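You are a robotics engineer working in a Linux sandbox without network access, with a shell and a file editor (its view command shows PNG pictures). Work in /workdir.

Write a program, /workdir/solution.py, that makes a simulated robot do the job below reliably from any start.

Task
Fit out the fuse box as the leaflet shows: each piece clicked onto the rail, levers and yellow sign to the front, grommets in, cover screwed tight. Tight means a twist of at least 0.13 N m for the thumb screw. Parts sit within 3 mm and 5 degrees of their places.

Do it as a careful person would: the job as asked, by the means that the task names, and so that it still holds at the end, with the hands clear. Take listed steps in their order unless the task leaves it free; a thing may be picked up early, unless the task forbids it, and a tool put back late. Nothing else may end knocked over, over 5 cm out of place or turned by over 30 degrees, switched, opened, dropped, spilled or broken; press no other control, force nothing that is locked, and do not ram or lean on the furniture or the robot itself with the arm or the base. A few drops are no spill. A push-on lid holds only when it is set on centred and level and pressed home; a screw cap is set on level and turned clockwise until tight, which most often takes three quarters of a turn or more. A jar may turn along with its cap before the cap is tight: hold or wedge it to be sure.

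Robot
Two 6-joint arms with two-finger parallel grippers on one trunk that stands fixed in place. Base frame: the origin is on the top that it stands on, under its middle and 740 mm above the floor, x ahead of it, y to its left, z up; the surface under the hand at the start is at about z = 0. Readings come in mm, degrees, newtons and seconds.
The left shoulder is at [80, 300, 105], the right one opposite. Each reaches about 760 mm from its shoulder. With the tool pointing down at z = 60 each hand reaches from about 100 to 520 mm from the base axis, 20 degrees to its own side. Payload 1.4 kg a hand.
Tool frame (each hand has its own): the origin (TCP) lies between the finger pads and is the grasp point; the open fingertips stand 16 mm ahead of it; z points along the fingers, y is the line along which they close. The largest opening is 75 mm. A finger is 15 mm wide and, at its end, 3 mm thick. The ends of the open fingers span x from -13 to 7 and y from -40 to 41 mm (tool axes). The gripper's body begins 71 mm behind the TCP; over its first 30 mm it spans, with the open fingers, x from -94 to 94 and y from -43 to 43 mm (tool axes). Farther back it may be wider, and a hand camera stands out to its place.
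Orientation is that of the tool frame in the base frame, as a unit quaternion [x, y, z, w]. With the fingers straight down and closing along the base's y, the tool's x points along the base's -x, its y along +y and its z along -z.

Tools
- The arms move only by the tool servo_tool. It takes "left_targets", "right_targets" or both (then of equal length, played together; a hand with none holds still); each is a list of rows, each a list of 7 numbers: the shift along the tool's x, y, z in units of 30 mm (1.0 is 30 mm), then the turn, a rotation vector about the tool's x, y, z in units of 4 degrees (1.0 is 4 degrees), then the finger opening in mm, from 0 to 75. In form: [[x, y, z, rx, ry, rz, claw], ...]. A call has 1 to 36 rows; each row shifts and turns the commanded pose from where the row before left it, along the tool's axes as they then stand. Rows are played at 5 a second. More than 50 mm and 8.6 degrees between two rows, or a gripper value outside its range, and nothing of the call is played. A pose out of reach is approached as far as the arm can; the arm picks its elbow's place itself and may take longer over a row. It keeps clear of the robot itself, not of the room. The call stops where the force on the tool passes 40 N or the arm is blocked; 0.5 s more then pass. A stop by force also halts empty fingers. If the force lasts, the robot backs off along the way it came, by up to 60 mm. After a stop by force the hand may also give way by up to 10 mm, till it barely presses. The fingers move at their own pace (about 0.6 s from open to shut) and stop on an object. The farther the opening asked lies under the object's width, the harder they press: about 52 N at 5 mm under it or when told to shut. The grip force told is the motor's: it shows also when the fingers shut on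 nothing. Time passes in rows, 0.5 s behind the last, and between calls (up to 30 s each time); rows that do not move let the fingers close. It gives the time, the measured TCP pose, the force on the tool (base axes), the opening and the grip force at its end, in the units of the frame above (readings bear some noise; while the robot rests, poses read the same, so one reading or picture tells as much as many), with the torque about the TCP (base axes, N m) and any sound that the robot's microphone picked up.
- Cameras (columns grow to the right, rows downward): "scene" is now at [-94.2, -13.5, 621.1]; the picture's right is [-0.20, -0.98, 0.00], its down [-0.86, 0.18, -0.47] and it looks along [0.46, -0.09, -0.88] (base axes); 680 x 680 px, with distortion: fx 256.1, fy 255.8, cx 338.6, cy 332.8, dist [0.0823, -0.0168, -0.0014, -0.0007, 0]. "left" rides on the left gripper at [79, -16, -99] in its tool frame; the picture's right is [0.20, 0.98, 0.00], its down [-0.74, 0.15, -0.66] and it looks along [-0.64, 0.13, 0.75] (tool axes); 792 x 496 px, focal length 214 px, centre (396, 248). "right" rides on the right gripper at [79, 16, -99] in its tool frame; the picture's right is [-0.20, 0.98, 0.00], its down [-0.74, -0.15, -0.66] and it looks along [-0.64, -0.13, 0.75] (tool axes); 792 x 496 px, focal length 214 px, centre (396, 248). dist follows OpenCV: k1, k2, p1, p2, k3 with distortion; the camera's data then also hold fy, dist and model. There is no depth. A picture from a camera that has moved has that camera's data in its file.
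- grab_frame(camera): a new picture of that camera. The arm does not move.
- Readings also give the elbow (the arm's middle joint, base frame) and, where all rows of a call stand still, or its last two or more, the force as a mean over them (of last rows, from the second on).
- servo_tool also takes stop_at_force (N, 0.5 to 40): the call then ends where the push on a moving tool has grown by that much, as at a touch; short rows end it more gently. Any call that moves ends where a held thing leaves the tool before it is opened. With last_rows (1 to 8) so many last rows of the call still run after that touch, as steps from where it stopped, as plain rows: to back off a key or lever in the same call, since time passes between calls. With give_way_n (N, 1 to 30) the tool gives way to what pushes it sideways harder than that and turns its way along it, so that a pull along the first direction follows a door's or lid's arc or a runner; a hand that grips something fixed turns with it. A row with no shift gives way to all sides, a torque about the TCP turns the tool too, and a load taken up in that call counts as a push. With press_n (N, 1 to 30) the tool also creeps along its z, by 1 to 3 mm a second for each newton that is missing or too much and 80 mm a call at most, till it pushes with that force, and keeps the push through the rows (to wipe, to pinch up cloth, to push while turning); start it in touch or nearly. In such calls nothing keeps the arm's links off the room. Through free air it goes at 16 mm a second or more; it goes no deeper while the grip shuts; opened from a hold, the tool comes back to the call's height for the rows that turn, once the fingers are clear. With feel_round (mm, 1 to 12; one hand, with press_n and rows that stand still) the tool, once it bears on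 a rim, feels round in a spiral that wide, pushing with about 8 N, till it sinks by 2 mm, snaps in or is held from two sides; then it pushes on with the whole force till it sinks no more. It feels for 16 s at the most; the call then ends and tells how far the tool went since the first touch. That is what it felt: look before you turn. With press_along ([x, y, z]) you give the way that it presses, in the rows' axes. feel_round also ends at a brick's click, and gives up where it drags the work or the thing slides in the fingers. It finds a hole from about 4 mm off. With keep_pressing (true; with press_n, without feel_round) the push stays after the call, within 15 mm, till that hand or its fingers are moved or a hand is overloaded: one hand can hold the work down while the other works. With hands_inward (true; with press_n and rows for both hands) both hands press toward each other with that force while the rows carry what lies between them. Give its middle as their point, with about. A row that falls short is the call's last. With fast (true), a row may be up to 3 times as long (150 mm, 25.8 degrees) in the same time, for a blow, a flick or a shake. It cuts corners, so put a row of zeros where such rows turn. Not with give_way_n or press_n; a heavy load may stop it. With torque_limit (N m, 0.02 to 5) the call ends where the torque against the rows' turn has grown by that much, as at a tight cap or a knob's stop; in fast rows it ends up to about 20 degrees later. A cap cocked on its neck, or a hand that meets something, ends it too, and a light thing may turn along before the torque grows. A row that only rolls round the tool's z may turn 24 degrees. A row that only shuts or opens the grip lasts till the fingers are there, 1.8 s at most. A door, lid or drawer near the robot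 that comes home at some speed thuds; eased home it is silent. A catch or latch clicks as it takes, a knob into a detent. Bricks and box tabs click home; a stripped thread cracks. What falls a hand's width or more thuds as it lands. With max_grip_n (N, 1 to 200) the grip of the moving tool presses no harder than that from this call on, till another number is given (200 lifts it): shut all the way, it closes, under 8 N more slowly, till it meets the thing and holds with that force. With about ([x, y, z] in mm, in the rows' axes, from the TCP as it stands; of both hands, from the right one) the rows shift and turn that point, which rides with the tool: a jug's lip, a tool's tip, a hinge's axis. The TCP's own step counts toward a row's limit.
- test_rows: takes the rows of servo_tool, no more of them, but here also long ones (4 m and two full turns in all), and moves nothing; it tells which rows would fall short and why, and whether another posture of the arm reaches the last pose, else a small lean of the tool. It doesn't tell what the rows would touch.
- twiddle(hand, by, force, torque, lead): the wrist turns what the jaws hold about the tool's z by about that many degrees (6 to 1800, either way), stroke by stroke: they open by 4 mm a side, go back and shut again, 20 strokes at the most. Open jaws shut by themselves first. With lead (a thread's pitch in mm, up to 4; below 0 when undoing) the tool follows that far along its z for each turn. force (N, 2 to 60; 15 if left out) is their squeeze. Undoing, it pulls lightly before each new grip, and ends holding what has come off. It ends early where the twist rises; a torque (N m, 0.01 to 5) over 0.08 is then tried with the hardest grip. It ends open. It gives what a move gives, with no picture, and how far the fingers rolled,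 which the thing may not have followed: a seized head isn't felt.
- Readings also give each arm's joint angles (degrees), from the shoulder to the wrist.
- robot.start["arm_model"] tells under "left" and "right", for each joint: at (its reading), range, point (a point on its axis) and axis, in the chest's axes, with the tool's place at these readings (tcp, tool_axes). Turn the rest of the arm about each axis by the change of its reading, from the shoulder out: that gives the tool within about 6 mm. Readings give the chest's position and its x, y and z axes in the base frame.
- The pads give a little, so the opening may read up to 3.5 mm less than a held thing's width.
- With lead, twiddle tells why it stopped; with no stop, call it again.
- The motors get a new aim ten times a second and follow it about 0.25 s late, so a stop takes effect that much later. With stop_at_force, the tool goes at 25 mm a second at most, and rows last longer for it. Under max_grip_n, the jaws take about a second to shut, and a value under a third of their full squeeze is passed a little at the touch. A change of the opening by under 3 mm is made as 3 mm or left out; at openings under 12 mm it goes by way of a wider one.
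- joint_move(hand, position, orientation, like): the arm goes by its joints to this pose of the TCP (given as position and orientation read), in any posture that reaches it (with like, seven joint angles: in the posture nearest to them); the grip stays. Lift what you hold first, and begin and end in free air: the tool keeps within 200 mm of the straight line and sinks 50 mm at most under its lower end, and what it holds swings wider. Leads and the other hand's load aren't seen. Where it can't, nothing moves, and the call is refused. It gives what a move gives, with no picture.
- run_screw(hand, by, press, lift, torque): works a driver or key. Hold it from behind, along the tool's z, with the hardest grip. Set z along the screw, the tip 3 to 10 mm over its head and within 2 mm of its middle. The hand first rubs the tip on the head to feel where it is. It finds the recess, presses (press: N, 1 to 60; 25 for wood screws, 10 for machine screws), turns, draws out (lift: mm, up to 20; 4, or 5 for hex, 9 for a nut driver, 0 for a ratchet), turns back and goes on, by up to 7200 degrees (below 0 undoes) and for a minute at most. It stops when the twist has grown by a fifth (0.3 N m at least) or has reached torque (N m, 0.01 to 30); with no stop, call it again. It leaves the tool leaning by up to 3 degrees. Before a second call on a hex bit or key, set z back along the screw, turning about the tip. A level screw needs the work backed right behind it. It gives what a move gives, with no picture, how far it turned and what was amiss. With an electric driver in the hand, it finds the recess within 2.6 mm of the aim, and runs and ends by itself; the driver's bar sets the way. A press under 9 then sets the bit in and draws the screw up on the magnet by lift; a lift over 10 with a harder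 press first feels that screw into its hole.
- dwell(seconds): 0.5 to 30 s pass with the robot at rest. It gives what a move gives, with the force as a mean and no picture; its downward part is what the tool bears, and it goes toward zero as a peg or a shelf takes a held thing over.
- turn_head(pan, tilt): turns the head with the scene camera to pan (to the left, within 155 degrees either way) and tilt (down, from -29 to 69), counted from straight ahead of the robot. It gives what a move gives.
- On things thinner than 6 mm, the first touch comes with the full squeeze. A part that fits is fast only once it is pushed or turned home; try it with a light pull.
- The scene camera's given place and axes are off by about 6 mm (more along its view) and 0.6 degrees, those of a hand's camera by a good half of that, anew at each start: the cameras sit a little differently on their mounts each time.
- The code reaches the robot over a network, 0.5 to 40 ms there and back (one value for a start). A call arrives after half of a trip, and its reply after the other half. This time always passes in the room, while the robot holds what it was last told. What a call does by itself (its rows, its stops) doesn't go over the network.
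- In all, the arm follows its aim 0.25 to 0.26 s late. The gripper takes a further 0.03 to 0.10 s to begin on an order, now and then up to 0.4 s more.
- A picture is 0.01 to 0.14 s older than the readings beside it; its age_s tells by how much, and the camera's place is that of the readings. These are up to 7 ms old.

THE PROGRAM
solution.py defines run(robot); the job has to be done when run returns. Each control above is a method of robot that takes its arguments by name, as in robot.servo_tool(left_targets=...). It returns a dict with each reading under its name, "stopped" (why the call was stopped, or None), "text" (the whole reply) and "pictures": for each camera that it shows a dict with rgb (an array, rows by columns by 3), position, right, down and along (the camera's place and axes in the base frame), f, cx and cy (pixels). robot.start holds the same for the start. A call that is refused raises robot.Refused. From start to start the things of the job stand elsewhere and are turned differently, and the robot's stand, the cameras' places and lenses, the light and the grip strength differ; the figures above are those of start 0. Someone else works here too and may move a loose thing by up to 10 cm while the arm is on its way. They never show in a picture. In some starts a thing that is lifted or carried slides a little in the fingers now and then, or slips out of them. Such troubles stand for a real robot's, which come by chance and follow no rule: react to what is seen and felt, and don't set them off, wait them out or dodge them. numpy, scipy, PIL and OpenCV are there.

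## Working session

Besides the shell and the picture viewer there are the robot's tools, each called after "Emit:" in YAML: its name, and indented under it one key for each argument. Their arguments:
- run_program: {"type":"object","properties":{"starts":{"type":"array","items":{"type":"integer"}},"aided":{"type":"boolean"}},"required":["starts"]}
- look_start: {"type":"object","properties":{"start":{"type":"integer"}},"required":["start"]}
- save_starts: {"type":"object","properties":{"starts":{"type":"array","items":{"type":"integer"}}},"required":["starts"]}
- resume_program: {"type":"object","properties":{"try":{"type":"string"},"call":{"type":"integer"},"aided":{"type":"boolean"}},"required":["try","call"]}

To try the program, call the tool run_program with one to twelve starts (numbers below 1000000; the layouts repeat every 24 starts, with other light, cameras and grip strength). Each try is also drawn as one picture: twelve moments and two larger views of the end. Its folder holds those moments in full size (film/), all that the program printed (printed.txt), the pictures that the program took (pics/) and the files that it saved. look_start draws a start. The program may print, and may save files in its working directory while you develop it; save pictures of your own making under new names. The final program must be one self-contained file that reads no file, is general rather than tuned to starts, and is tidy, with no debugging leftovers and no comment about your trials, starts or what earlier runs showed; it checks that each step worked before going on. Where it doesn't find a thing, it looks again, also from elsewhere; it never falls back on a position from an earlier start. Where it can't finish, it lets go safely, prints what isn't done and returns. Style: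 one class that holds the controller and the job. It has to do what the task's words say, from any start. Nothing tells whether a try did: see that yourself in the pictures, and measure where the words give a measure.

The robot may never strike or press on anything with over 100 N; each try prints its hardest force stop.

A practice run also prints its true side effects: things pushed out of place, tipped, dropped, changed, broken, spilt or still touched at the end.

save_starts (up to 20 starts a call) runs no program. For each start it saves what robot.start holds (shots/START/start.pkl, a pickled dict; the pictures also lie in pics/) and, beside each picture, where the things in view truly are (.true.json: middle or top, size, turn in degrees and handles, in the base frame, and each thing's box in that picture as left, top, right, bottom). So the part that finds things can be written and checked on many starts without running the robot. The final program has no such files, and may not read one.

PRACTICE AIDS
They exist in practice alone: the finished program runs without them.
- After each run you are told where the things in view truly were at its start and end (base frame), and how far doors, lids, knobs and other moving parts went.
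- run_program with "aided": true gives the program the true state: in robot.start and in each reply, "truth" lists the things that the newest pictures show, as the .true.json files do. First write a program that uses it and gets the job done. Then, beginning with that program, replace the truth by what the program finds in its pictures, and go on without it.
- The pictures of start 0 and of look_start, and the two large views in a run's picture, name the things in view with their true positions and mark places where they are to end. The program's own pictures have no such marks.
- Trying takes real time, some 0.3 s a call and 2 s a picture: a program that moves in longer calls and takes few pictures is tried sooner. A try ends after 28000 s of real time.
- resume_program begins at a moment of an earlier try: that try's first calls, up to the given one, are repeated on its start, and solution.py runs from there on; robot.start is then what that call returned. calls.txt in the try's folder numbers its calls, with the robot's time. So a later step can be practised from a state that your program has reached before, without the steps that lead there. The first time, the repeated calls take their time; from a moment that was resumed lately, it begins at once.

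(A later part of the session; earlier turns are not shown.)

```bash
cd /workdir; cat src/1_geometry.py src/2_shapes.py
```

```text
"""Fits out the fuse box: grommets, rail pieces, cover and thumb screws.

Things are known by their shapes and found by matching those shapes to the edges
in the cameras' pictures. The box serves as a target for calibrating the arms. A
planner chooses grasps, and sets a thing down on the bench for a new grasp where
no single grasp takes it to its place.

Lengths are in mm and angles in degrees; poses are 4 x 4 matrices. The box's frame
has x to the right, y to the back and z up, with its origin on the bench.
"""
import functools
import itertools
from types import SimpleNamespace as Record

import cv2
import numpy as np
from numpy.linalg import inv, norm
from scipy.optimize import least_squares
from scipy.spatial import ConvexHull
from scipy.spatial.transform import Rotation

X, Y, Z = 0, 1, 2


# ---------------------------------------------------------------- rigid motions

def shift(x=0.0, y=0.0, z=0.0):
    offset = np.stack(np.broadcast_arrays(x, y, z), -1)
    pose = np.zeros(offset.shape[:-1] + (4, 4)) + np.eye(4)
    pose[..., :3, 3] = offset
    return pose


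def turn(axis, angle):
    angle = np.radians(angle)
    i, j = (axis + 1) % 3, (axis + 2) % 3
    pose = np.zeros(np.shape(angle) + (4, 4)) + np.eye(4)
    pose[..., i, i] = pose[..., j, j] = np.cos(angle)
    pose[..., j, i], pose[..., i, j] = np.sin(angle), -np.sin(angle)
    return pose


def from_vector(vector):
    """The pose with this shift and rotation vector."""
    vector = np.asarray(vector, float)
    pose = shift(*vector.T[:3])
    pose[..., :3, :3] = Rotation.from_rotvec(np.radians(vector[..., 3:])).as_matrix()
    return pose


def to_vector(pose):
    rotation = np.degrees(Rotation.from_matrix(pose[..., :3, :3]).as_rotvec())
    return np.concatenate([pose[..., :3, 3], rotation], -1)


def carry(pose, points):
    """Points moved by a pose, or by each of many."""
    points = np.asarray(points)
    if points.ndim == 1:
        return pose[..., :3, :3] @ points + pose[..., :3, 3]
    return points @ np.swapaxes(pose[..., :3, :3], -1, -2) + pose[..., None, :3, 3]


def apart(a, b):
    """Distance and angle between poses."""
    step = to_vector(inv(a) @ b)
    return norm(step[..., :3], axis=-1), norm(step[..., 3:], axis=-1)


def about(point, motion):
    return shift(*point) @ motion @ shift(*-np.asarray(point))


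def grid(*ranges):
    return np.array(list(itertools.product(*ranges)), float)


def unit(vectors):
    return vectors / np.maximum(norm(vectors, axis=-1, keepdims=True), 1e-9)


# ---------------------------------------------------------------- the arms

SIDE = {'left': 1, 'right': -1}
BASE = {hand: np.array([60.0, 300.0 * side, 0.0]) for hand, side in SIDE.items()}
JOINTS = ((Z, (0, 0, 0), 0), (Y, (20, 0, 105), 0), (Y, (0, 0, 264), -90),
          (Y, (245, 0, 60), -90), (X, (0, 0, -74), 0), (Z, (0, 0, 0), 0))
FLANGE = shift(-44, 0, -166.3) @ turn(Y, 180)
LOWEST = np.array([-140, -75, 24, -88, -88, -118])
HIGHEST = np.array([140, 115, 172, 88, 88, 118])
MASSES = ((1, 1.2, (0, 0, 132)), (2, 1.0, (125, 0, 50)), (3, 0.45, (0, 0, -55)),
          (4, 0.4, (0, 0, -10)), (6, 0.7, (-40, 0, -95)))
SAG = np.array([0, 0.06, 0, 0.52, 1.1, 0])          # degrees per N m, unseen by the motors
STIFFNESS = np.array([1.5, 1.5, 1.5, 0.18, 0.18, 0.18])     # N m per degree


def links(hand, q):
    """The frames of the six joints and of the tool."""
    q, frame, frames = np.asarray(q, float), shift(*BASE[hand]), []
    for k, (axis, place, rest) in enumerate(JOINTS):
        frame = frame @ shift(*place) @ turn(axis, q[..., k] + rest)
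        frames.append(frame)
    return frames + [frame @ FLANGE]


def forward(hand, q):
    return links(hand, q)[-1]


def inverse(hand, pose):
    """Joint angles for tool poses, and the room left to the nearest joint limit."""
    wrist = pose @ inv(FLANGE)
    x, y, z = np.moveaxis(wrist[..., :3, 3] - BASE[hand], -1, 0)
    swing = np.arctan2(y, x)
    rest = turn(Z, -np.degrees(swing)) @ wrist
    pitch = np.arctan2(rest[..., 0, 2], rest[..., 2, 2])
    out, up = np.hypot(x, y) + 74 * np.sin(pitch) - 20, z + 74 * np.cos(pitch) - 105
    upper, fore = 264, np.hypot(245, 60)
    bend = np.arccos(np.clip((out ** 2 + up ** 2 - upper ** 2 - fore ** 2) / (2 * upper * fore), -1, 1))
    shoulder = np.arctan2(out, up) - np.arctan2(fore * np.sin(bend), upper + fore * np.cos(bend))
    elbow = bend + np.arctan2(60, 245)
    q = np.degrees(np.stack([swing, shoulder, elbow, pitch + np.pi - shoulder - elbow,
                             np.arcsin(np.clip(-rest[..., 1, 2], -1, 1)),
                             np.arctan2(rest[..., 1, 0], rest[..., 1, 1])], -1))
    q = (q + 180) % 360 - 180
    return q, np.minimum(q - LOWEST, HIGHEST - q).min(-1)


def joint_torques(frames, point, force):
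    return np.stack([(np.cross(point - frame[..., :3, 3], force) * frame[..., :3, axis]).sum(-1)
                     for frame, (axis, _, _) in zip(frames, JOINTS)], -1) / 1000


def sag(hand, q):
    frames = links(hand, q)
    return SAG * sum(joint_torques(frames, carry(frames[link], place), (0, 0, -9.81 * mass))
                     * (np.arange(6) <= link) for link, mass, place in MASSES)


# ---------------------------------------------------------------- shapes

WHITE, BENCH, DARK, BLACK = (.85, .85, .82), (.38, .38, .39), (.2, .2, .2), (.12, .12, .12)
METAL = (.6, .6, .6)                # mirrors its surroundings: its edges may go either way
CAPS = {'red isolator': (.75, .15, .12), 'yellow trip switch': (.88, .75, .15),
        'orange cooker trip': (.9, .5, .13), 'purple ring trip': (.5, .27, .68),
        'blue heater trip': (.2, .38, .7), 'black shed trip': (.17, .17, .17),
        'green lighting trip': (.25, .58, .25), 'blanking piece': (.68, .68, .68)}
WIDE = ('red isolator', 'yellow trip switch')
GROMMET, COVER, SCREW = 'cable grommet', 'cover', 'thumb screw'
BOX, LEAFLET, HOLDER, UNKNOWN = 'box', 'leaflet', 'screw holder', 'unknown'
RIM, RAIL_TOP, POST_X, NOTCH_X, WALL_Y = 70.2, 23.5, 132.0, 60.0, 73.5
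PLATE, SHOULDER, NOSE, FOOT, NOTCH_Z = 4.0, 44.0, 62.0, 19.6, 43.0
SHANK, NECK, HEAD = 11.0, 19.0, 31.0
BOTH = (-1, 1)


def disc(x, y, radius, heights, sides=16):
    angles = np.arange(sides) * 2 * np.pi / sides
    return np.array([(x + radius * np.cos(a), y + radius * np.sin(a), z) for a in angles for z in heights])


def decal(xs, ys, z):
    return grid(xs, ys, (z, z + .05))


def solid(parts, step=3.0):
    """A shape made of convex parts (corners, colour), with points all along its edges."""
    planes, starts, points, along, shiny = [], [], [], [], []
    for corners, colour in parts:
        hull = ConvexHull(corners)
        faces = hull.equations
        starts.append(sum(map(len, planes)))
        planes.append(faces[np.unique(faces.round(4) + 0.0, axis=0, return_index=True)[1]])
        for face, side in zip(*np.nonzero(hull.neighbors > np.arange(len(faces))[:, None])):
            a, b = corners[np.delete(hull.simplices[face], side)]
            length = norm(b - a)
            if faces[face, :3] @ faces[hull.neighbors[face, side], :3] < .999 and length > .9:
                count = max(1, round(length / step))
                points.append(a + (b - a) * (np.arange(count)[:, None] + .5) / count)
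                along += [(b - a) / length] * count
                shiny += [colour is METAL] * count
    points, corners = np.vstack(points), np.vstack([part[0] for part in parts])
    keep = np.unique((points * 2 + .123).round(), axis=0, return_index=True)[1]
    middle = (corners.min(0) + corners.max(0)) / 2
    return Record(parts=[part[0] for part in parts], colours=np.array([part[1] for part in parts]),
                  planes=np.vstack(planes), starts=np.array(starts), corners=corners, middle=middle,
                  radius=norm(corners - middle, axis=1).max(), points=points[keep],
                  along=np.array(along)[keep], shiny=np.array(shiny)[keep])


def finger_parts(hand, width):
    parts = []
    for side, root, end, thick in ((-1, -53.5, -61.4, 24.2), (1, -49.2, -67.9, 22.7)):
        levels = ((14.8, -5.7, 0, 1.85), (-12.6, -28, .4, 6.8), (root, -60, 2.8, thick), (end, -60, 2.8, thick))
        cuts = [grid((back, 7), SIDE[hand] * side * (width / 2 + np.array([inner, outer])), (z,))
                for z, back, inner, outer in levels]
        parts += [(np.vstack(pair), DARK) for pair in zip(cuts, cuts[1:])]
    return parts


def palm_parts(hand, width):
    return [(grid((-92, 9), SIDE[hand] * (width / 2 + np.array([-37, 20])), (-77, -62)), DARK),
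            (grid((-90, 5), (-46, 46), (-100, -64)), DARK), (disc(-44, 0, 31, (-165, -90), 12), DARK)]


@functools.lru_cache(maxsize=64)
def gripper(hand, width):
    """The gripper's shape, with points that stand for it in checks of clearance."""
    parts = finger_parts(hand, width) + palm_parts(hand, width)
    camera = (carry(shift(82, -16 * SIDE[hand], -103) @ turn(Y, -41), grid((-16, 16), (-18, 18), (-22, 8))), DARK)
    stalk = (grid((-20, 70), (-22, 22), (-135, -105)), DARK)
    shape = solid(parts, 50)
    shape.skin = np.vstack([solid(parts[:6], 11).points, solid(parts[6:] + [camera, stalk], 22).points,
                            parts[0][0], parts[3][0], parts[7][0], camera[0]])
    return shape


def half_width(kind):
    return 17.7 if kind in WIDE else 8.7


def piece_parts(kind):
    """The first part is the coloured cap; the lever is towards -y."""
    half = half_width(kind)
    xs = (-half, half)
    parts = [(grid(xs, (-22.5, 22.5), (52, NOSE)), CAPS[kind]), (grid(xs, (-40.5, 40.5), (4, SHOULDER)), WHITE),
             (grid(xs, (-22.5, 22.5), (SHOULDER - 1, 52)), WHITE)]
    for s in BOTH:
        foot = ((40.5, 0), (40.5, 5), (17.9, 5), (17.9, 1.5), (19.4, 0))
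        parts.append((np.array([(x, s * y, z) for x in xs for y, z in foot]), WHITE))
    if kind != 'blanking piece':
        parts += [(grid((4.2 - half, half - 4.2), (-15.7, -9.2), (NOSE, 69.7)),
                   WHITE if kind == 'black shed trip' else BLACK),
                  (decal((2.8 - half, half - 2.8), (-17, 2), NOSE), BLACK)]
        parts += [(disc(x, 32 * s, 4.2, (SHOULDER, SHOULDER + .05), 10), DARK)
                  for s in BOTH for x in ((-9, 9) if kind in WIDE else (0,))]
    return parts


def box_parts():
    height = (12, RIM)
    parts = [(grid((-165, 165), (-85, 85), (0, 12.4)), (.36, .22, .15)),
             (grid((-149, 149), (-74, 74), (12, 15.2)), (.68, .68, .66)),
             (grid((-150, 150), (-75, -72), height), WHITE), (grid((-150, 150), (72, 75), (12, 46.2)), WHITE),
             (grid((-47.2, 47.2), (72, 75), (44, RIM)), WHITE),
             (grid((-109, 109), (-17.5, 17.5), (RAIL_TOP - 2, RAIL_TOP)), (.52, .49, .34))]
    for s in BOTH:
        parts += [(grid((150 * s, 147 * s), (-75, 75), height), WHITE),
                  (grid((72.8 * s, 150 * s), (72, 75), (44, RIM)), WHITE),
                  (disc(POST_X * s, 0, 7.2, height), WHITE), (disc(POST_X * s, 0, 2.5, (RIM, RIM + .05), 10), BLACK),
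                  (grid((100 * s, 106.5 * s), (-20, 20), (RAIL_TOP - 1, 35.2)), (.5, .5, .52))]
    return parts + [(decal((18 * k - 6, 18 * k + 6), (-2.5, 2.5), RAIL_TOP), (.36, .35, .31)) for k in range(-5, 6)]


def cover_parts():
    parts = [(decal((-125, -55), (-66, -38), PLATE), (.9, .8, .2))]
    for s in BOTH:
        for xs, ys in (((-150, 150), (23.5 * s, 75 * s)), ((100 * s, 150 * s), (-24, 24))):
            parts += [(grid(xs, ys, (0, PLATE - .1)), (.6, .6, .6)), (grid(xs, ys, (PLATE - .1, PLATE)), WHITE)]
        parts += [(grid((-34, 34), (46 * s, 58 * s), (PLATE, 20)), WHITE),
                  (disc(POST_X * s, 0, 3.2, (PLATE, PLATE + .05), 10), DARK)]
    return parts


def grommet_parts():
    flanges = [np.vstack([grid((-17, 17), (2.9 * s, 6.2 * s), (0, 26.4)),
                          grid((-16.3, 16.3), (2.2 * s, 6.8 * s), (.7, 25.7))]) for s in BOTH]
    return [(flange, (.16, .16, .16)) for flange in flanges] + [(grid((-13, 13), (-3, 3), (3, 26.2)), (.06, .06, .06))]


def screw_parts():
    return [(disc(0, 0, 9.3, (NECK, HEAD), 24), METAL), (disc(0, 0, 5, (SHANK, NECK + 1)), METAL),
            (disc(0, 0, 2.4, (0, SHANK + 1), 12), METAL)]


def holder_parts():
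    grey = (.27, .27, .3)
    return ([(grid((-37, 37), (-10, 10), (0, 14)), grey), (grid((-49, 49), (-7, 7), (0, 3)), grey)]
            + [(disc(43 * s, 0, 3.3, (3, 3.5), 12), METAL) for s in BOTH])


def leaflet_parts():
    """A board that leans back, cut into strips so that its height map follows the slope."""
    cuts = [grid((-210, 210), (-96.5 + 193 * t, -93 + 193 * t), (265 * t,)) for t in np.linspace(0, 1, 17)]
    return [(np.vstack(pair), WHITE) for pair in zip(cuts, cuts[1:])]


# ---------------------------------------------------------------- grasps

FINGER = np.array([(7, 16), (-7, 16), (-29, -12), (-61, -50), (7, -50)], float)     # tool x, z


def pinches(site, width, face, barred, leans, cost=0.0):
    """Grasps that close along the y axis of a site in a thing.

    For each lean from the site's -z, and for both ways round, the fingers are set so that
    they cover most of the face and stay out of what is barred. Both are rectangles
    (x, x, z, z) of the site.
    """
    inner = grid(np.arange(-30, 7, 1.5), np.arange(-10, 15.5, 1.5))
    inner = inner[inner[:, 0] > np.interp(inner[:, 1], FINGER[3:0:-1, 1], FINGER[3:0:-1, 0])]
    edge = np.vstack([np.linspace(a, b, 30) for a, b in zip(FINGER, np.roll(FINGER, -1, 0))])
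    xs, zs = np.arange(face[0] - 20, face[1] + 20, .5), np.arange(face[2] - 20, face[3] + 20, .5)
    middle = np.reshape(face, (2, 2)).mean(1)

    def count(points, x0, x1, z0, z1):
        x, z = xs[:, None] + points[:, 0], zs[:, None] + points[:, 1]
        return ((x > x0) & (x < x1)).astype('f4') @ ((z > z0) & (z < z1)).astype('f4').T

    grasps = []
    for lean, way in itertools.product(leans, (0, 180)):
        tool = turn(Y, 180 + lean) @ turn(Z, way)
        plane = tool[np.ix_((X, Z), (X, Z))].T
        area = count(inner @ plane, *face) * 1.5 ** 2
        blocked = sum(count(edge @ plane, *part) for part in barred) > 0
        pad = middle - np.array([-2, 5]) @ plane
        merit = np.where(blocked, -np.inf, area - 12 * np.hypot(xs[:, None] - pad[0], zs - pad[1]))
        i, k = np.unravel_index(merit.argmax(), merit.shape)
        if area[i, k] > 55:
            grasps.append(Record(pose=site @ shift(xs[i], 0, zs[k]) @ tool, width=width, lean=lean,
                                 cost=cost + 150 / area[i, k]))
    return grasps


FAR = 500
MIRROR = (np.eye(4), turn(Z, 180))


@functools.lru_cache
def piece_grasps(half):
    grasps = []
    for side in MIRROR:
        across_nose = pinches(side, 45, (-half, half, SHOULDER, NOSE),
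                              [(-half - 2, half + 2, -FAR, SHOULDER + 2)] + [(half - 2, FAR, -FAR, NOSE + 3)],
                              (12, 0, -12, -24, -36, -44, -50, -56, -66, -78, -90, -105, -120, -130, -136))
        for grasp in across_nose:
            grasp.seats = side is MIRROR[0] and grasp.lean >= -24
        grasps += across_nose
        for end in BOTH:
            site = side @ shift(0, 0, SHOULDER / 2) @ turn(X, -90 * end)
            across_end = pinches(site, SHOULDER, (-half, half, 22.5, 40.5),
                                 [(-half - 2, half + 2, -FAR, 25), (half - 2.5, FAR, -FAR, FAR)],
                                 (-46, -54, -70, -90, -110, -126, -134), cost=1.0)
            for grasp in across_end:
                grasp.seats = False
            grasps += across_end
    return grasps


def seating(grasps, most):
    for grasp in grasps:
        grasp.seats = abs(grasp.lean) <= most
    return grasps


@functools.lru_cache
def model(kind):
    """Shape of a kind of thing, the poses that it rests in, and its grasps."""
    upright, grasps = [np.eye(4)], []
    if kind in CAPS:
        shape, grasps = solid(piece_parts(kind), 2), piece_grasps(half_width(kind))
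        rests = upright + [shift(z=half_width(kind)) @ turn(Y, 90 * s) @ shift(z=-31) for s in BOTH]
    elif kind == GROMMET:
        shape, rests = solid(grommet_parts(), 1.5), upright
        grasps = seating(pinches(np.eye(4), 13.5, (-17, 17, 8, 26.4), [(-FAR, FAR, -FAR, 9)],
                                 (-45, -35, -22, -10, 0, 10, 22, 35, 45)), 45)
    elif kind == SCREW:
        shape, rests = solid(screw_parts(), 1.5), [shift(z=9.3) @ turn(Y, 90) @ shift(z=-22), shift(z=3)]
        grasps = seating(pinches(np.eye(4), 18.6, (-7, 7, NECK, HEAD), [(-FAR, FAR, -FAR, 15), (7, FAR, -FAR, NECK)],
                                 (0, -15, -30, -45, -52, -60, -75, -90)), 60)
        for grasp in grasps:
            grasp.cost += 3 * (grasp.lean != 0)
    elif kind == COVER:
        shape, rests = solid(cover_parts(), 4), upright
        for y, x in itertools.product((-52, 52), (-14, 0, 14)):
            grasps += seating(pinches(shift(x, y), 12, (-18, 18, PLATE, 20), [(-FAR, FAR, -FAR, PLATE + 2.5)],
                                      (-30, -15, 0, 15, 30), cost=abs(x) / 14), 30)
    else:
        parts = {BOX: box_parts, HOLDER: holder_parts, LEAFLET: leaflet_parts}[kind]()
        shape, rests = solid(parts, {BOX: 5, HOLDER: 2, LEAFLET: 12}[kind]), upright
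    hull = solid([(part, WHITE) for part in shape.parts if np.ptp(part, axis=0).min() > 1], 14)
    return Record(shape=shape, rests=rests, grasps=grasps, skin=np.vstack([hull.points, hull.corners[::2]]))


def levelled(kind, pose):
    """The resting pose next to this one."""
    thing = model(kind)
    up = pose[2, :3]
    rest = max(thing.rests, key=lambda rest: rest[2, 2] * up[2] if kind == SCREW and abs(up[2]) > .7
               else -abs(rest[2, 2]) if kind == SCREW else rest[2, :3] @ up)
    axis = Z if abs(rest[2, 2]) < .5 else X
    heading = np.degrees(np.arctan2(pose[1, axis], pose[0, axis]) - np.arctan2(rest[1, axis], rest[0, axis]))
    level = turn(Z, heading) @ rest
    return shift(*(carry(pose, thing.shape.middle) - carry(level, thing.shape.middle))[:2]) @ level
```

```bash
cd /workdir; cat src/3_vision.py src/5_job.py
```

```text
# ---------------------------------------------------------------- vision

def camera_pose(picture):
    pose = shift(*picture['position'])
    u, _, v = np.linalg.svd(np.stack([picture['right'], picture['down'], picture['along']], 1))
    pose[:3, :3] = u @ v
    return pose


def make_view(picture, pose):
    """A picture freed of distortion, with its camera."""
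    focal = np.array([picture['f'], picture.get('fy', picture['f'])], float)
    centre = np.array([picture['cx'], picture['cy']]) - .5
    image = np.asarray(picture['rgb'], 'f4') / 255
    if np.any(picture.get('dist', 0)):
        matrix = np.array([[focal[0], 0, centre[0]], [0, focal[1], centre[1]], [0, 0, 1]])
        image = cv2.undistort(image, matrix, np.array(picture['dist'], float))
    return Record(image=image, pose=pose, focal=focal, centre=centre, size=np.array(image.shape[1::-1]),
                  own=[], slopes={})


def project(view, points):
    local = (points - view.pose[:3, 3]) @ view.pose[:3, :3]
    return local[..., :2] / np.maximum(local[..., 2:], 1e-3) * view.focal + view.centre


def rays(view, pixels):
    flat = (pixels - view.centre) / view.focal
    return unit(np.concatenate([flat, np.ones_like(flat[..., :1])], -1)) @ view.pose[:3, :3].T


def sample(image, pixels):
    """Image values at an array (rows, columns, 2) of places."""
    return cv2.remap(image, pixels.astype('f4'), None, cv2.INTER_LINEAR)


def cast(bodies, origin, directions):
    """What rays meet first among bodies (shape, pose) and the bench."""
    count = len(directions)
    hit = Record(depth=np.minimum(origin[2] / np.maximum(-directions[:, 2], 1e-6), 5000),
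                 colour=np.tile(BENCH, (count, 1)), normal=np.zeros((count, 3)),
                 body=np.full(count, -1), part=np.full(count, -1))
    for number, (shape, pose) in enumerate(bodies):
        start, local = carry(inv(pose), origin), directions @ pose[:3, :3]
        towards = shape.middle - start
        reach = local @ towards
        near = np.nonzero((towards @ towards - reach ** 2 < shape.radius ** 2) & (reach > -shape.radius))[0]
        for k in np.array_split(near, len(near) // 4000 + 1) if len(near) else ():
            slope = (local[k] @ shape.planes[:, :3].T).astype('f4')
            slope[slope == 0] = 1e-9
            meets = -(shape.planes[:, :3] @ start + shape.planes[:, 3]).astype('f4') / slope
            entering = np.where(slope < 0, meets, -np.inf)
            enter = np.maximum.reduceat(entering, shape.starts, 1)
            leave = np.minimum.reduceat(np.where(slope > 0, meets, np.inf), shape.starts, 1)
            enter[(enter > leave) | (enter < 0)] = np.inf
            first = enter.min(1) < hit.depth[k]
            k, depth, part = k[first], enter[first].min(1), enter[first].argmin(1)
            normal = shape.planes[(entering[first] == depth[:, None]).argmax(1), :3] @ pose[:3, :3].T
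            hit.depth[k], hit.body[k], hit.part[k], hit.normal[k] = depth, number, part, normal
            hit.colour[k] = shape.colours[part] * (.72 + .28 * np.clip(normal[:, 2:], -.5, 1))
    return hit


def outline(view, shape, pose, others, every=1):
    """The points of a shape's edges that should show, with the contrast across them."""
    eye = view.pose[:3, 3]
    points = carry(pose, shape.points)
    pixels = project(view, points)
    k = np.nonzero((pixels > 3).all(1) & (pixels < view.size - 4).all(1)
                   & ((points - eye) @ view.pose[:3, 2] > 15))[0][::every]
    points, pixels, along, shiny = points[k], pixels[k], shape.along[k] @ pose[:3, :3].T, shape.shiny[k]
    sight = unit(points - eye)
    across = np.cross(sight, along)
    aside = unit(across) * .2 / view.focal[0]
    hit = cast([(shape, pose)] + others, eye, np.vstack([sight - aside, sight + aside]))
    depth, body, colour, normal = (value.reshape(2, len(k), *value.shape[1:])
                                   for value in (hit.depth, hit.body, hit.colour, hit.normal))
    contrast = colour[1] - colour[0]
    crease = (abs(depth[1] - depth[0]) > 2) | ((normal[0] * normal[1]).sum(1) < .7)
    shows = ((abs(depth.min(0) - norm(points - eye, axis=1)) < 1.5) & (norm(across, axis=1) > .25)
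             & (body == 0).any(0) & np.where(shiny, crease, norm(contrast, axis=1) > .14))
    contrast[shiny] = .2
    normals = unit(project(view, points + along * .1) - pixels)[:, ::-1] * (-1, 1)
    normals *= np.sign(((project(view, points + across * .1) - pixels) * normals).sum(1))[:, None]
    return Record(points=shape.points[k][shows], pixels=pixels[shows], normals=normals[shows],
                  contrast=contrast[shows], shiny=shiny[shows])


def probe(view, edges, reach):
    """How far along its normal each edge lies in the picture, and how clear it is."""
    steps = np.arange(-reach - 1.5, reach + 1.51, .5)
    line = edges.pixels[:, None] + steps[:, None] * edges.normals[:, None]
    along = edges.normals[:, None, ::-1] * (-1, 1)
    profile = sum(cv2.remap(view.image, (line + a * along).astype('f4'), None, cv2.INTER_CUBIC,
                            borderMode=cv2.BORDER_REPLICATE) for a in (-1, 0, 1)) / 3
    profile = (profile * unit(edges.contrast)[:, None]).sum(2)
    slope = (profile[:, 4:] + profile[:, 3:-1] - profile[:, 1:-3] - profile[:, :-4]) / 2
    slope[edges.shiny] = abs(slope[edges.shiny])
    before, here, after, steps = slope[:, :-2], slope[:, 1:-1], slope[:, 2:], steps[3:-3]
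    merit = np.minimum(here / norm(edges.contrast, axis=1)[:, None], .5) * np.exp(-.8 * (steps / reach) ** 2)
    merit[(here < before) | (here <= after)] = -1
    best = np.arange(len(merit)), merit.argmax(1)
    offset = steps[best[1]] + .25 * (before - after)[best] / np.minimum((before + after - 2 * here)[best], -1e-6)
    clear = np.where(merit[best] > 0, np.clip((here[best] - .025) / .08, 0, 1), 0)
    return np.where(clear > 0, offset, 0), clear


def slopes(view, blur):
    """Gradients of the picture's log colours, scaled to the height of a step."""
    if blur not in view.slopes:
        smooth = cv2.GaussianBlur(np.log(view.image + .06), (0, 0), blur)
        view.slopes[blur] = [cv2.Sobel(smooth, -1, *way) * np.hypot(blur, 1) * .31 for way in ((1, 0), (0, 1))]
    return view.slopes[blur]


def sweep(view, shape, pose, others, axes, reach, coarse=2.0, mask=None):
    """The shift within the xy plane of axes that lays the outline best on the picture's edges."""
    distance = max((carry(pose, shape.middle) - view.pose[:3, 3]) @ view.pose[:3, 2], 60)
    scale = view.focal[0] / distance
    step = max(coarse / scale, reach / 14)
    edges = outline(view, shape, pose, others, max(1, len(shape.points) // 400))
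    if len(edges.points) < 8:
        return 0.0, pose
    span = np.arange(-(reach // step), reach // step + .5) * step
    offsets = grid(span, span) @ axes[:3, :2].T
    pixels = project(view, carry(pose, edges.points).astype('f4') + offsets[:, None].astype('f4'))
    by_x, by_y = ((sample(slope, pixels) * unit(edges.contrast).astype('f4')).sum(2) / 1.73
                  for slope in slopes(view, min((1, 1.5, 2.2, 3.2, 4.5), key=lambda b: abs(b - .55 * step * scale))))
    nx, ny = edges.normals.T.astype('f4')
    across = by_x * nx + by_y * ny
    match = np.clip((np.where(edges.shiny, abs(across), across) - .5 * abs(by_y * nx - by_x * ny)) / .3, -.3, 1)
    if mask is not None:
        match *= sample(mask, pixels)
    merit = match.mean(1) * (1 - .1 * (offsets ** 2).sum(1) / max(reach, 1) ** 2)
    return merit.max(), shift(*offsets[merit.argmax()]) @ pose


def fit(view, shape, prior, others, spread, axes=np.eye(4), start=None, reaches=(5, 3, 2, 2)):
    """The pose that lays a shape's edges on the picture's.

    spread tells how far it may be from the prior, along and about the given axes. The
    result's support is the share of the edges that were found where they should be.
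    """
    pivot = shift(*shape.middle)
    pivot[:3, :3] = prior[:3, :3].T @ axes[:3, :3]
    back, belief = inv(pivot), np.diag(np.asarray(spread, float) ** -2)
    pose = prior if start is None else start
    for reach in reaches:
        edges = outline(view, shape, pose, others)
        if len(edges.points) < 8:
            return Record(pose=pose, support=0.0, count=0, information=belief, pivot=pivot)
        offset, clear = probe(view, edges, reach)
        goal = (edges.pixels * edges.normals).sum(1) + offset
        for _ in range(3):
            nudged = pose @ pivot @ from_vector(np.eye(7, 6, -1) * .02) @ back
            places = (project(view, carry(nudged, edges.points)) * edges.normals).sum(2)
            slope, miss = (places[1:] - places[0]) / .02, goal - places[0]
            weighted = slope * clear / (1 + (4 * miss / reach) ** 2) ** 2 / (reach / 2) ** 2
            information = weighted @ slope.T + belief
            pull = weighted @ miss - belief @ to_vector(back @ inv(prior) @ pose @ pivot)
            pose = pose @ pivot @ from_vector(np.linalg.solve(information, pull)) @ back
    found = clear * (abs(miss) < .8)
    return Record(pose=pose, support=found.mean(), count=found.sum(), information=information, pivot=pivot)


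def track(view, shape, prior, others, spread, axes=np.eye(4)):
    """Like fit, but first searches as far as spread allows in the xy plane of the axes."""
    middle, frame = carry(prior, shape.middle), axes.copy()
    frame[:3, 3] = middle
    step = np.degrees(4 / shape.radius)
    count = min(int(2 * spread[5] / step), 6)
    trials = sorted((sweep(view, shape, frame @ turn(Z, k * step) @ inv(frame) @ prior, others, axes,
                           2 * max(spread[:2])) for k in range(-count, count + 1)), key=lambda trial: -trial[0])
    starts = [prior] + [pose for _, pose in trials[:2]]
    if abs(unit(middle - view.pose[:3, 3]) @ axes[:3, Z]) < .75:
        starts.append(sweep(view, shape, prior, others, view.pose, 2 * max(spread[:2]))[1])
    return max((fit(view, shape, prior, others, spread, axes, start) for start in starts),
               key=lambda result: result.count * result.support)


def difference(view, shape, first, second, others):
    """Evidence, from the colours alone, that a shape has the first pose rather than the second."""
    corners = project(view, carry(first, shape.corners))
    low, high = np.maximum(corners.min(0), 0), np.minimum(corners.max(0), view.size - 1)
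    if (high <= low).any():
        return 0.0
    step = max(1.0, (high - low).max() / 110)
    pixels = grid(np.arange(low[0], high[0], step), np.arange(low[1], high[1], step))
    a, b = (cast([(shape, pose)] + others, view.pose[:3, 3], rays(view, pixels)) for pose in (first, second))
    change = np.log(a.colour / b.colour)
    both = (norm(change, axis=1) > .5) & (a.body <= 0) & (b.body <= 0)
    if both.sum() < 6:
        return 0.0
    seen, change = np.log(sample(view.image, pixels[both][None])[0] + .03), change[both]
    change -= change.mean(0)
    return float(((seen - seen.mean(0)) * change).sum() / max((change ** 2).sum(), 1e-6) * np.sqrt(both.sum()))



    # ------------------------------------------------------------ fitting

    def survey_seat(self):
        """Measures the held thing and the box in one picture. Returns the box's pose as seen from here."""
        view = self.look()
        self.measure_grip(view)
        found = self.sight_box(view)
        return found.pose if found.support > .3 else self.box.pose

    def hold_at(self, pose, tolerance):
        goal = pose @ inv(self.grip)
        self.move(goal)
        self.settle(goal, tolerance, self.grip[:3, 3])

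    def offset(self, pose):
        """Where the held thing is, seen from a pose."""
        return to_vector(inv(pose) @ self.tool() @ self.grip)

    def press(self, pose, force=(0, 0, 0), rows=4, point=(0, 0, 0)):
        """Aims the held thing at a pose and beyond, so that a point of it presses with a force in the pose's axes.

        Tells whether it was heard to click.
        """
        q = self.inverse(pose @ inv(self.grip))[0]
        aim = q + joint_torques(self.links(q), carry(pose, point), pose[:3, :3] @ force) / STIFFNESS
        rows = max(rows, int(max(apart(*self.forward([self.aimed(), aim])) / np.array([25, 5]))) + 1)
        self.play(np.linspace(self.aimed(), aim, rows + 1)[1:])
        return 'snap' in self.reading['text'] or 'click' in self.reading['text']

    def clip_on(self, thing, place):
        """Hooks a piece's front foot on the rail, against its neighbour or the end stop, and presses it home."""
        seat = self.fetch(thing, place)
        self.travel(self.box.pose @ shift(-9, 0, 22) @ seat @ inv(self.grip), .7)
        tilt, beside = about((0, 18, 0), turn(X, 3.5)), 10 if thing.kind == ORDER[0] else 20
        for _ in range(4):
            home = self.survey_seat() @ place
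            turned = inv(place) @ seat
            self.grip = self.grip @ inv(turned)
            seat = place
            self.press(home @ shift(-4, -3, beside) @ tilt); self.trace('beside', home)
            self.press(home @ shift(0, -3, beside) @ tilt, (1.5, 0, 0)); self.trace('against', home)
            self.press(home @ shift(0, -3, 4) @ tilt, (1.5, 0, -2)); self.trace('touch', home)
            self.press(home @ shift(0, 0, 2) @ tilt, (1.5, 3, -2)); self.trace('hook', home)
            self.press(home @ shift(0, 0, 1), (1, 2, -4)); self.trace('level', home)
            clicked = self.offset(home)[Z] < 4 and any(self.press(home, (.5, 0, -force)) for force in (12, 24, 32, 39, 46, 52))
            self.trace('pressed', home)
            self.press(home); self.trace('relaxed', home)
            if clicked:
                self.let_go(12)
                thing.pose, thing.seated = self.box.pose @ place, True
                return
            self.press(home @ shift(-2, 0, 24))
        raise RuntimeError('the %s does not click in' % thing.kind)

    def slot_in(self, thing, place):
        """Dips a corner of a grommet into its notch, slides it up to the notch's side and pushes it down."""
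        seat = self.fetch(thing, place)
        tilts = [about((-12 * way, 0, 5), turn(Y, 10 * way)) for way in BOTH]
        k = np.argmax([self.inverse(self.box.pose @ seat @ shift(z=34) @ tilt @ inv(self.grip))[1] for tilt in tilts])
        way, tilt = BOTH[k], tilts[k]
        self.travel(self.box.pose @ seat @ shift(-3 * way, 0, 42) @ tilt @ inv(self.grip), .7)
        for _ in range(6):
            home = self.survey_seat() @ seat
            self.hold_at(home @ shift(-3 * way, 0, 33) @ tilt, .8); self.trace('over', home)
            self.press(home @ shift(-3 * way, 0, 22) @ tilt, (0, 0, -2)); self.trace('touch', home)
            if self.offset(home)[Z] < 24.5:
                self.press(home @ shift(z=20) @ tilt, (3 * way, 0, -2)); self.trace('hook', home)
                self.press(home @ shift(z=17), (2 * way, 0, -3)); self.trace('level', home)
                self.press(home @ shift(z=9), (0, 0, -3)); self.trace('half', home)
                if self.offset(home)[Z] < 16:
                    for force in (8, 20, 30):
                        self.press(home, (0, 0, -force)); self.trace('press', home)
                    self.press(home); self.trace('relaxed', home)
                    self.let_go(12)
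                    thing.pose, thing.seated = self.box.pose @ seat, True
                    return
            self.press(home @ shift(z=40) @ tilt)
        raise RuntimeError('the grommet does not go into its notch')

    def put_on(self, thing, place):
        """Dips the front right corner of the cover's window beside the pieces, slides it up to them and lowers it."""
        self.fetch(thing, place)
        tilt = about((-100, 23, 0), turn(X, 4) @ turn(Y, 1))
        self.travel(self.box.pose @ place @ shift(3, -3, 36) @ inv(self.grip), .6)
        self.mark('cover')
        for _ in range(5):
            home = self.survey_seat() @ place
            self.hold_at(home @ shift(3, -3, 25) @ tilt, 1.2); self.trace('over', home)
            self.press(home @ shift(3, -3, 12) @ tilt, (0, 0, -1.5)); self.trace('touch', home)
            self.press(home @ shift(z=10) @ tilt, (-3, 3, -1.5)); self.trace('hook', home)
            self.press(home @ shift(z=5), (-1.5, 1.5, -3)); self.trace('level', home)
            self.press(home, (0, 0, -5)); self.trace('down', home)
            self.press(home); self.trace('relaxed', home)
            if self.offset(home)[Z] < 3:
                self.let_go(12)
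                thing.pose, thing.seated = self.box.pose @ place, True
                return
            self.press(home @ shift(z=32))
        raise RuntimeError('the cover does not go on')

    def trace(self, tag, home):
        pass

    def mark(self, name):
        pass
```

```bash
cd /workdir; sed -n 1,290p src/4_class.py
```

```text
# ---------------------------------------------------------------- the job

CELL, CHART_CORNER, CHART_SIZE = 2.0, np.array([-500.0, -1100.0]), (750, 1100)
MARGINS = np.array([0, 2, 4, 6, 10, 16])
BACK = 40.0                     # how far a hand stands back from a grasp
ON_BENCH = (5, 5, 1.5, .6, .6, 4)
IN_HAND = (5, 5, .4, .3, .3, 3)
ORDER = ('red isolator', 'yellow trip switch', 'orange cooker trip', 'purple ring trip', 'blue heater trip',
         'black shed trip', 'green lighting trip', 'green lighting trip', 'blanking piece')


def cells(points):
    return np.clip((points[..., :2] - CHART_CORNER) / CELL + .5, 0, np.array(CHART_SIZE) - 1).astype(int)


def symmetries(kind, pose):
    """The poses in which a thing looks the same as in this one."""
    if kind == SCREW and pose[2, 2] > .7:
        return pose @ turn(Z, np.arange(0, 360, 15))
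    return pose @ np.array(MIRROR[:2 if kind in (GROMMET, 'blanking piece') else 1])


def opening_for(grasp):
    return min(75, round(grasp.width) + 20)


class FuseBoxFitter:
    """Drives the arms, keeps track of the things on the bench and does the job.

    A step that does not work out raises RuntimeError; the job then frees the hand,
    looks again and tries anew.
    """

    def __init__(self, robot):
        self.robot, self.reading = robot, robot.start
        self.random = np.random.default_rng(0)
        self.arms = {}
        for hand in SIDE:
            mount = inv(self.read_pose(hand)) @ camera_pose(robot.start['pictures'][hand])
            self.arms[hand] = Record(aim=None, opening=75, zero=np.zeros(6), stand=np.eye(4), flange=np.eye(4),
                                     given_mount=mount, mount=mount, errors=np.zeros(17), sightings=[])
        self.hand = 'left'
        self.things, self.box = [], None
        self.held, self.grip = None, None
        self.bench = np.ones(CHART_SIZE, bool)
        self.heights = self.bulky = None

    # ------------------------------------------------------------ readings and moves

    @property
    def arm(self):
        return self.arms[self.hand]

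    @property
    def width(self):
        return self.reading[self.hand + '_width']

    def read_pose(self, hand):
        pose = shift(*self.reading[hand + '_position'])
        pose[:3, :3] = Rotation.from_quat(self.reading[hand + '_orientation']).as_matrix()
        return pose

    def motors_at(self, read_pose):
        return inverse(self.hand, read_pose)[0]

    def motors(self):
        return self.motors_at(self.read_pose(self.hand))

    def links(self, q):
        return [self.arm.stand @ frame for frame in links(self.hand, q)]

    def forward(self, q):
        return self.arm.stand @ forward(self.hand, q) @ self.arm.flange

    def inverse(self, pose):
        return inverse(self.hand, inv(self.arm.stand) @ pose @ inv(self.arm.flange))

    def true_joints(self, motors):
        return motors + self.arm.zero + sag(self.hand, motors)

    def joints(self):
        return self.true_joints(self.motors())

    def tool(self):
        return self.forward(self.joints())

    def aimed(self):
        """The joint angles last commanded."""
        return self.true_joints(self.motors() if self.arm.aim is None else self.arm.aim)

    def take_aim(self):
        """Makes the commanded pose known by a joint move to where the arm is. For free air."""
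        pose = self.read_pose(self.hand)
        self.reading = self.robot.joint_move(hand=self.hand, position=pose[:3, 3].tolist(),
                                             orientation=Rotation.from_matrix(pose[:3, :3]).as_quat().tolist())
        self.arm.aim, self.arm.exact = self.motors_at(pose), True

    def play(self, path, **options):
        """One servo call through these joint angles, one row each. Tells why it stopped, if it did."""
        arm, path = self.arm, np.asarray(path)
        motors = np.clip(path - arm.zero - sag(self.hand, path - arm.zero), LOWEST + .5, HIGHEST - .5)
        poses = forward(self.hand, np.vstack([arm.aim, motors]))
        steps = to_vector(inv(poses[:-1]) @ poses[1:]) / (30, 30, 30, 4, 4, 4)
        rows = [[*step, arm.opening] for step in steps.tolist()]
        self.reading = self.robot.servo_tool(**{self.hand + '_targets': rows}, **options)
        arm.aim = motors[-1]
        if self.reading['stopped']:
            arm.aim, arm.exact = self.motors(), False
        return self.reading['stopped']

    def glide(self, corners, pace=1.0, **options):
        """Follows straight lines in joint space from the present aim, starting and ending gently."""
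        corners = [self.aimed()] + list(corners)
        path = np.vstack([np.linspace(a, b, int(abs(b - a).max()) + 2) for a, b in zip(corners, corners[1:])])
        poses = self.forward(path)
        way, angle = apart(poses[:-1], poses[1:])
        time = np.r_[0, np.cumsum(np.maximum(way / 42, angle / 8) / pace + 1e-9)]
        calls = int(time[-1] // 30) + 1
        for start in np.arange(calls) * time[-1] / calls:
            length = time[-1] / calls
            count = int(np.ceil(length + min(3.0, 2 * np.sqrt(length))))
            speed = np.minimum(1, np.minimum(np.arange(count) + .7, count - np.arange(count) - .5) / 2.6)
            moments = start + length * np.cumsum(speed) / speed.sum()
            stopped = self.play(np.stack([np.interp(moments, time, angles) for angles in path.T], 1), **options)
            if stopped:
                raise RuntimeError('a move ended early: ' + stopped)

    def line(self, start, goal):
        """Joint angles along the straight way between two tool poses."""
        share = np.linspace(0, 1, int(max(apart(start, goal)) / 4) + 2)[1:, None]
        path, room = self.inverse(start @ from_vector(share * to_vector(inv(start) @ goal)))
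        if room.min() < 0:
            raise RuntimeError('a pose is out of reach')
        return path

    def move(self, goal, pace=.4, **options):
        self.glide(self.line(self.forward(self.aimed()), goal), pace, **options)

    def nudge(self, offset, pace=.25, **options):
        self.move(shift(*offset) @ self.forward(self.aimed()), pace, **options)

    def creep(self, goal):
        """A short move from where the tool really is, with an allowance for each joint's friction."""
        q, aim = self.joints(), self.aimed()
        step = self.inverse(goal)[0] - q
        way = np.sign(step)
        new = np.where(abs(step) > .1, q + step + way * np.clip(way * (aim - q), .05, .8), aim)
        if self.play(np.linspace(aim, new, int(apart(self.tool(), goal)[0] / 5) + 2)[1:]):
            raise RuntimeError('a move ended early: ' + self.reading['stopped'])

    def settle(self, goal, tolerance=1.0, point=(0, 0, 0), tries=5):
        """Creeps until a point that rides with the tool is at its goal."""
        for _ in range(tries):
            tool = self.tool()
            miss, level = carry(goal, point) - carry(tool, point), apart(tool, goal)[1] < .7
            if level and norm(miss) < tolerance:
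                return
            if norm(miss) > 14:
                raise RuntimeError('the hand is held up')
            self.creep(shift(*miss) @ tool if level else goal)

    def set_fingers(self, opening):
        self.arm.opening = opening
        self.play([self.aimed()] * 3)

    def relax(self):
        """Aims at where the hand is, so that it no longer pushes."""
        self.glide([self.joints()], .5)

    # ------------------------------------------------------------ keeping clear

    def add(self, kind, pose, shape=None):
        thing = Record(kind=kind, pose=pose, shape=shape or model(kind).shape, seated=False, facing=0.0,
                       number=len(self.things) and self.things[-1].number + 1)
        self.things.append(thing)
        return thing

    def others(self, *skip):
        return [thing for thing in self.things if not any(thing is other for other in skip)]

    def robot_parts(self):
        """The mast, the arms' feet and the idle arm."""
        parts = [np.vstack([disc(0, 0, 40, (0, 700)), disc(-170, 0, 40, (0, 700))]), disc(0, 0, 55, (0, 25))]
        for hand, (x, y, _) in BASE.items():
            parts += [disc(x, y, 50, (0, 135)), grid((x - 38, x + 38), (y - 102, y + 102), (0, 12))]
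            if hand != self.hand:
                places = [frame[:3, 3] for frame in links(hand, inverse(hand, self.read_pose(hand))[0])]
                parts += [np.vstack([disc(x, y, 70, (0, z + 60)) for x, y, z in pair])
                          for pair in zip(places[1:], places[2:])]
        return parts

    def chart(self, *skip):
        """Draws the heights of all that stands on the bench, widened by each of the margins."""
        parts = self.robot_parts() + [carry(thing.pose, part) for thing in self.others(self.held, *skip)
                                      for part in thing.shape.parts]
        height = np.full(CHART_SIZE, -100, 'i2')
        for part in sorted(parts, key=lambda part: part[:, 2].max()):
            cv2.fillConvexPoly(height, cv2.convexHull(cells(part)[:, ::-1].astype('i4')), round(part[:, 2].max()))
        self.heights = np.stack([cv2.dilate(height, cv2.getStructuringElement(
            cv2.MORPH_ELLIPSE, (2 * round(margin / CELL) + 1,) * 2)) for margin in MARGINS], -1)
        self.bulky = cv2.dilate(height, np.ones((41, 41), 'u1'))

    def gaps(self, points):
        """Distances from points to what is charted, up to the widest margin."""
        cell = cells(points)
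        above = points[..., 2:].astype('f4') - self.heights[cell[..., 0], cell[..., 1]]
        return np.minimum(np.maximum(above, np.r_[-99, MARGINS[:-1]].astype('f4')).min(-1), MARGINS[-1])

    def clearance(self, path, opening, load=None):
        """The least room round the arm, its hand and a load, at each of these joint angles."""
        skin = gripper(self.hand, opening).skin
        give = np.where(skin[:, 2] > -14, 2.5, 0)
        if load is not None:
            skin, give = np.vstack([skin, load]), np.r_[give, np.zeros(len(load))]
        rooms = []
        for part in np.array_split(path, len(path) // 400 + 1):
            frames = self.links(part)
            points = carry(frames[-1] @ self.arm.flange, skin)
            elbow, bend, wrist = (frames[k][:, :3, 3] for k in (2, 3, 4))
            limbs = np.concatenate([np.linspace(elbow, bend, 6, axis=1), wrist[:, None]], 1)
            cell = cells(limbs)
            rooms.append(np.min([(self.gaps(points) + give).min(1), (points[..., 2] + 2 * give).min(1),
                                 (limbs[..., 2] - 45 - np.maximum(self.bulky[cell[..., 0], cell[..., 1]], 0)).min(1)], 0))
        return np.concatenate(rooms)

    def room(self, path):
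        """Clearance with the hand as it is."""
        load = carry(self.grip, model(self.held.kind).skin) if self.held else None
        return self.clearance(np.atleast_2d(path), round(max(self.width, self.arm.opening)), load)

    def column(self, pose, height):
        """Joint angles that lift the tool from a pose, leaning it outward only where it has to."""
        outward = unit((pose[:3, 3] - BASE[self.hand]) * (1, 1, 0))
        leans, pulls = grid(np.arange(0, 45, 1.5), (0, 8, 16, 30)).T
        path = [self.inverse(pose)[0]]
        for rise in np.linspace(0, height, int(height / 10) + 2)[1:]:
            motion = from_vector(np.c_[-pulls[:, None] * outward + (0, 0, rise),
                                       leans[:, None] * np.cross(outward, (0, 0, 1))])
            q, room = self.inverse(about(pose[:3, 3], motion) @ pose)
            path.append(q[np.argmin(leans + pulls / 3 + 30 * np.maximum(3 - room, 0))])
        return np.array(path[1:])

    def route(self, start, goal):
        """Corners of a free way in joint space."""
        need = min(12, *self.room([start, goal])) - .6
        lift = np.eye(6)[1]
        trials = [[start - a * lift, goal - b * lift] for a, b in
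                  sorted(itertools.product((0, 7, 15, 25, 40), repeat=2), key=sum)]
        for _ in range(150):
            via = (start + goal) / 2 + self.random.normal((0, -25, 5, -10, 0, 0), (25, 18, 25, 25, 25, 35))
            trials.append([start - self.random.uniform(0, 25) * lift, via, goal - self.random.uniform(0, 25) * lift])
        for trial in trials:
            corners = [start, *np.clip(trial, LOWEST + 2, HIGHEST - 2), goal]
            path = np.vstack([np.linspace(a, b, int(abs(b - a).max() / 1.5) + 2) for a, b in zip(corners, corners[1:])])
            if all(self.room(path[::every]).min() >= need for every in (6, 1)):
                return corners[1:]
        raise RuntimeError('no free way for the arm')

    def way_up(self, pose, room=11):
        """The part of the column over a pose that it takes to get into the clear."""
        path = np.vstack([self.inverse(pose)[0], self.column(pose, 130)])
        rooms = self.room(path)
        return path[:np.argmax(rooms >= min(room, rooms.max())) + 1]

    def travel(self, goal, pace=1.0):
        """Takes the hand to a pose by a free way, coming down on it where the room is tight."""
        self.chart()
        if not self.arm.exact:
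            self.glide(self.way_up(self.tool()), .5)
            self.take_aim()
        up, down = self.way_up(self.forward(self.aimed())), self.way_up(goal)[::-1]
        corners = [*up, *self.route(up[-1], down[0])]
        if len(down) > 2:
            self.glide(corners, pace)
            self.glide(down, .4)
        else:
            self.glide([*corners, *down], pace)
        if apart(self.tool(), goal)[0] > 14:
            self.arm.exact = False
            raise RuntimeError('the hand did not arrive')

    # ------------------------------------------------------------ looking

    def look(self):
        """A view from the working hand."""
        arm = self.arm
        picture = self.robot.grab_frame(camera=self.hand)['pictures'][self.hand]
        motors = self.motors_at(camera_pose(picture) @ inv(arm.given_mount))
        tool = self.forward(self.true_joints(motors))
        view = make_view(picture, tool @ arm.mount)
```

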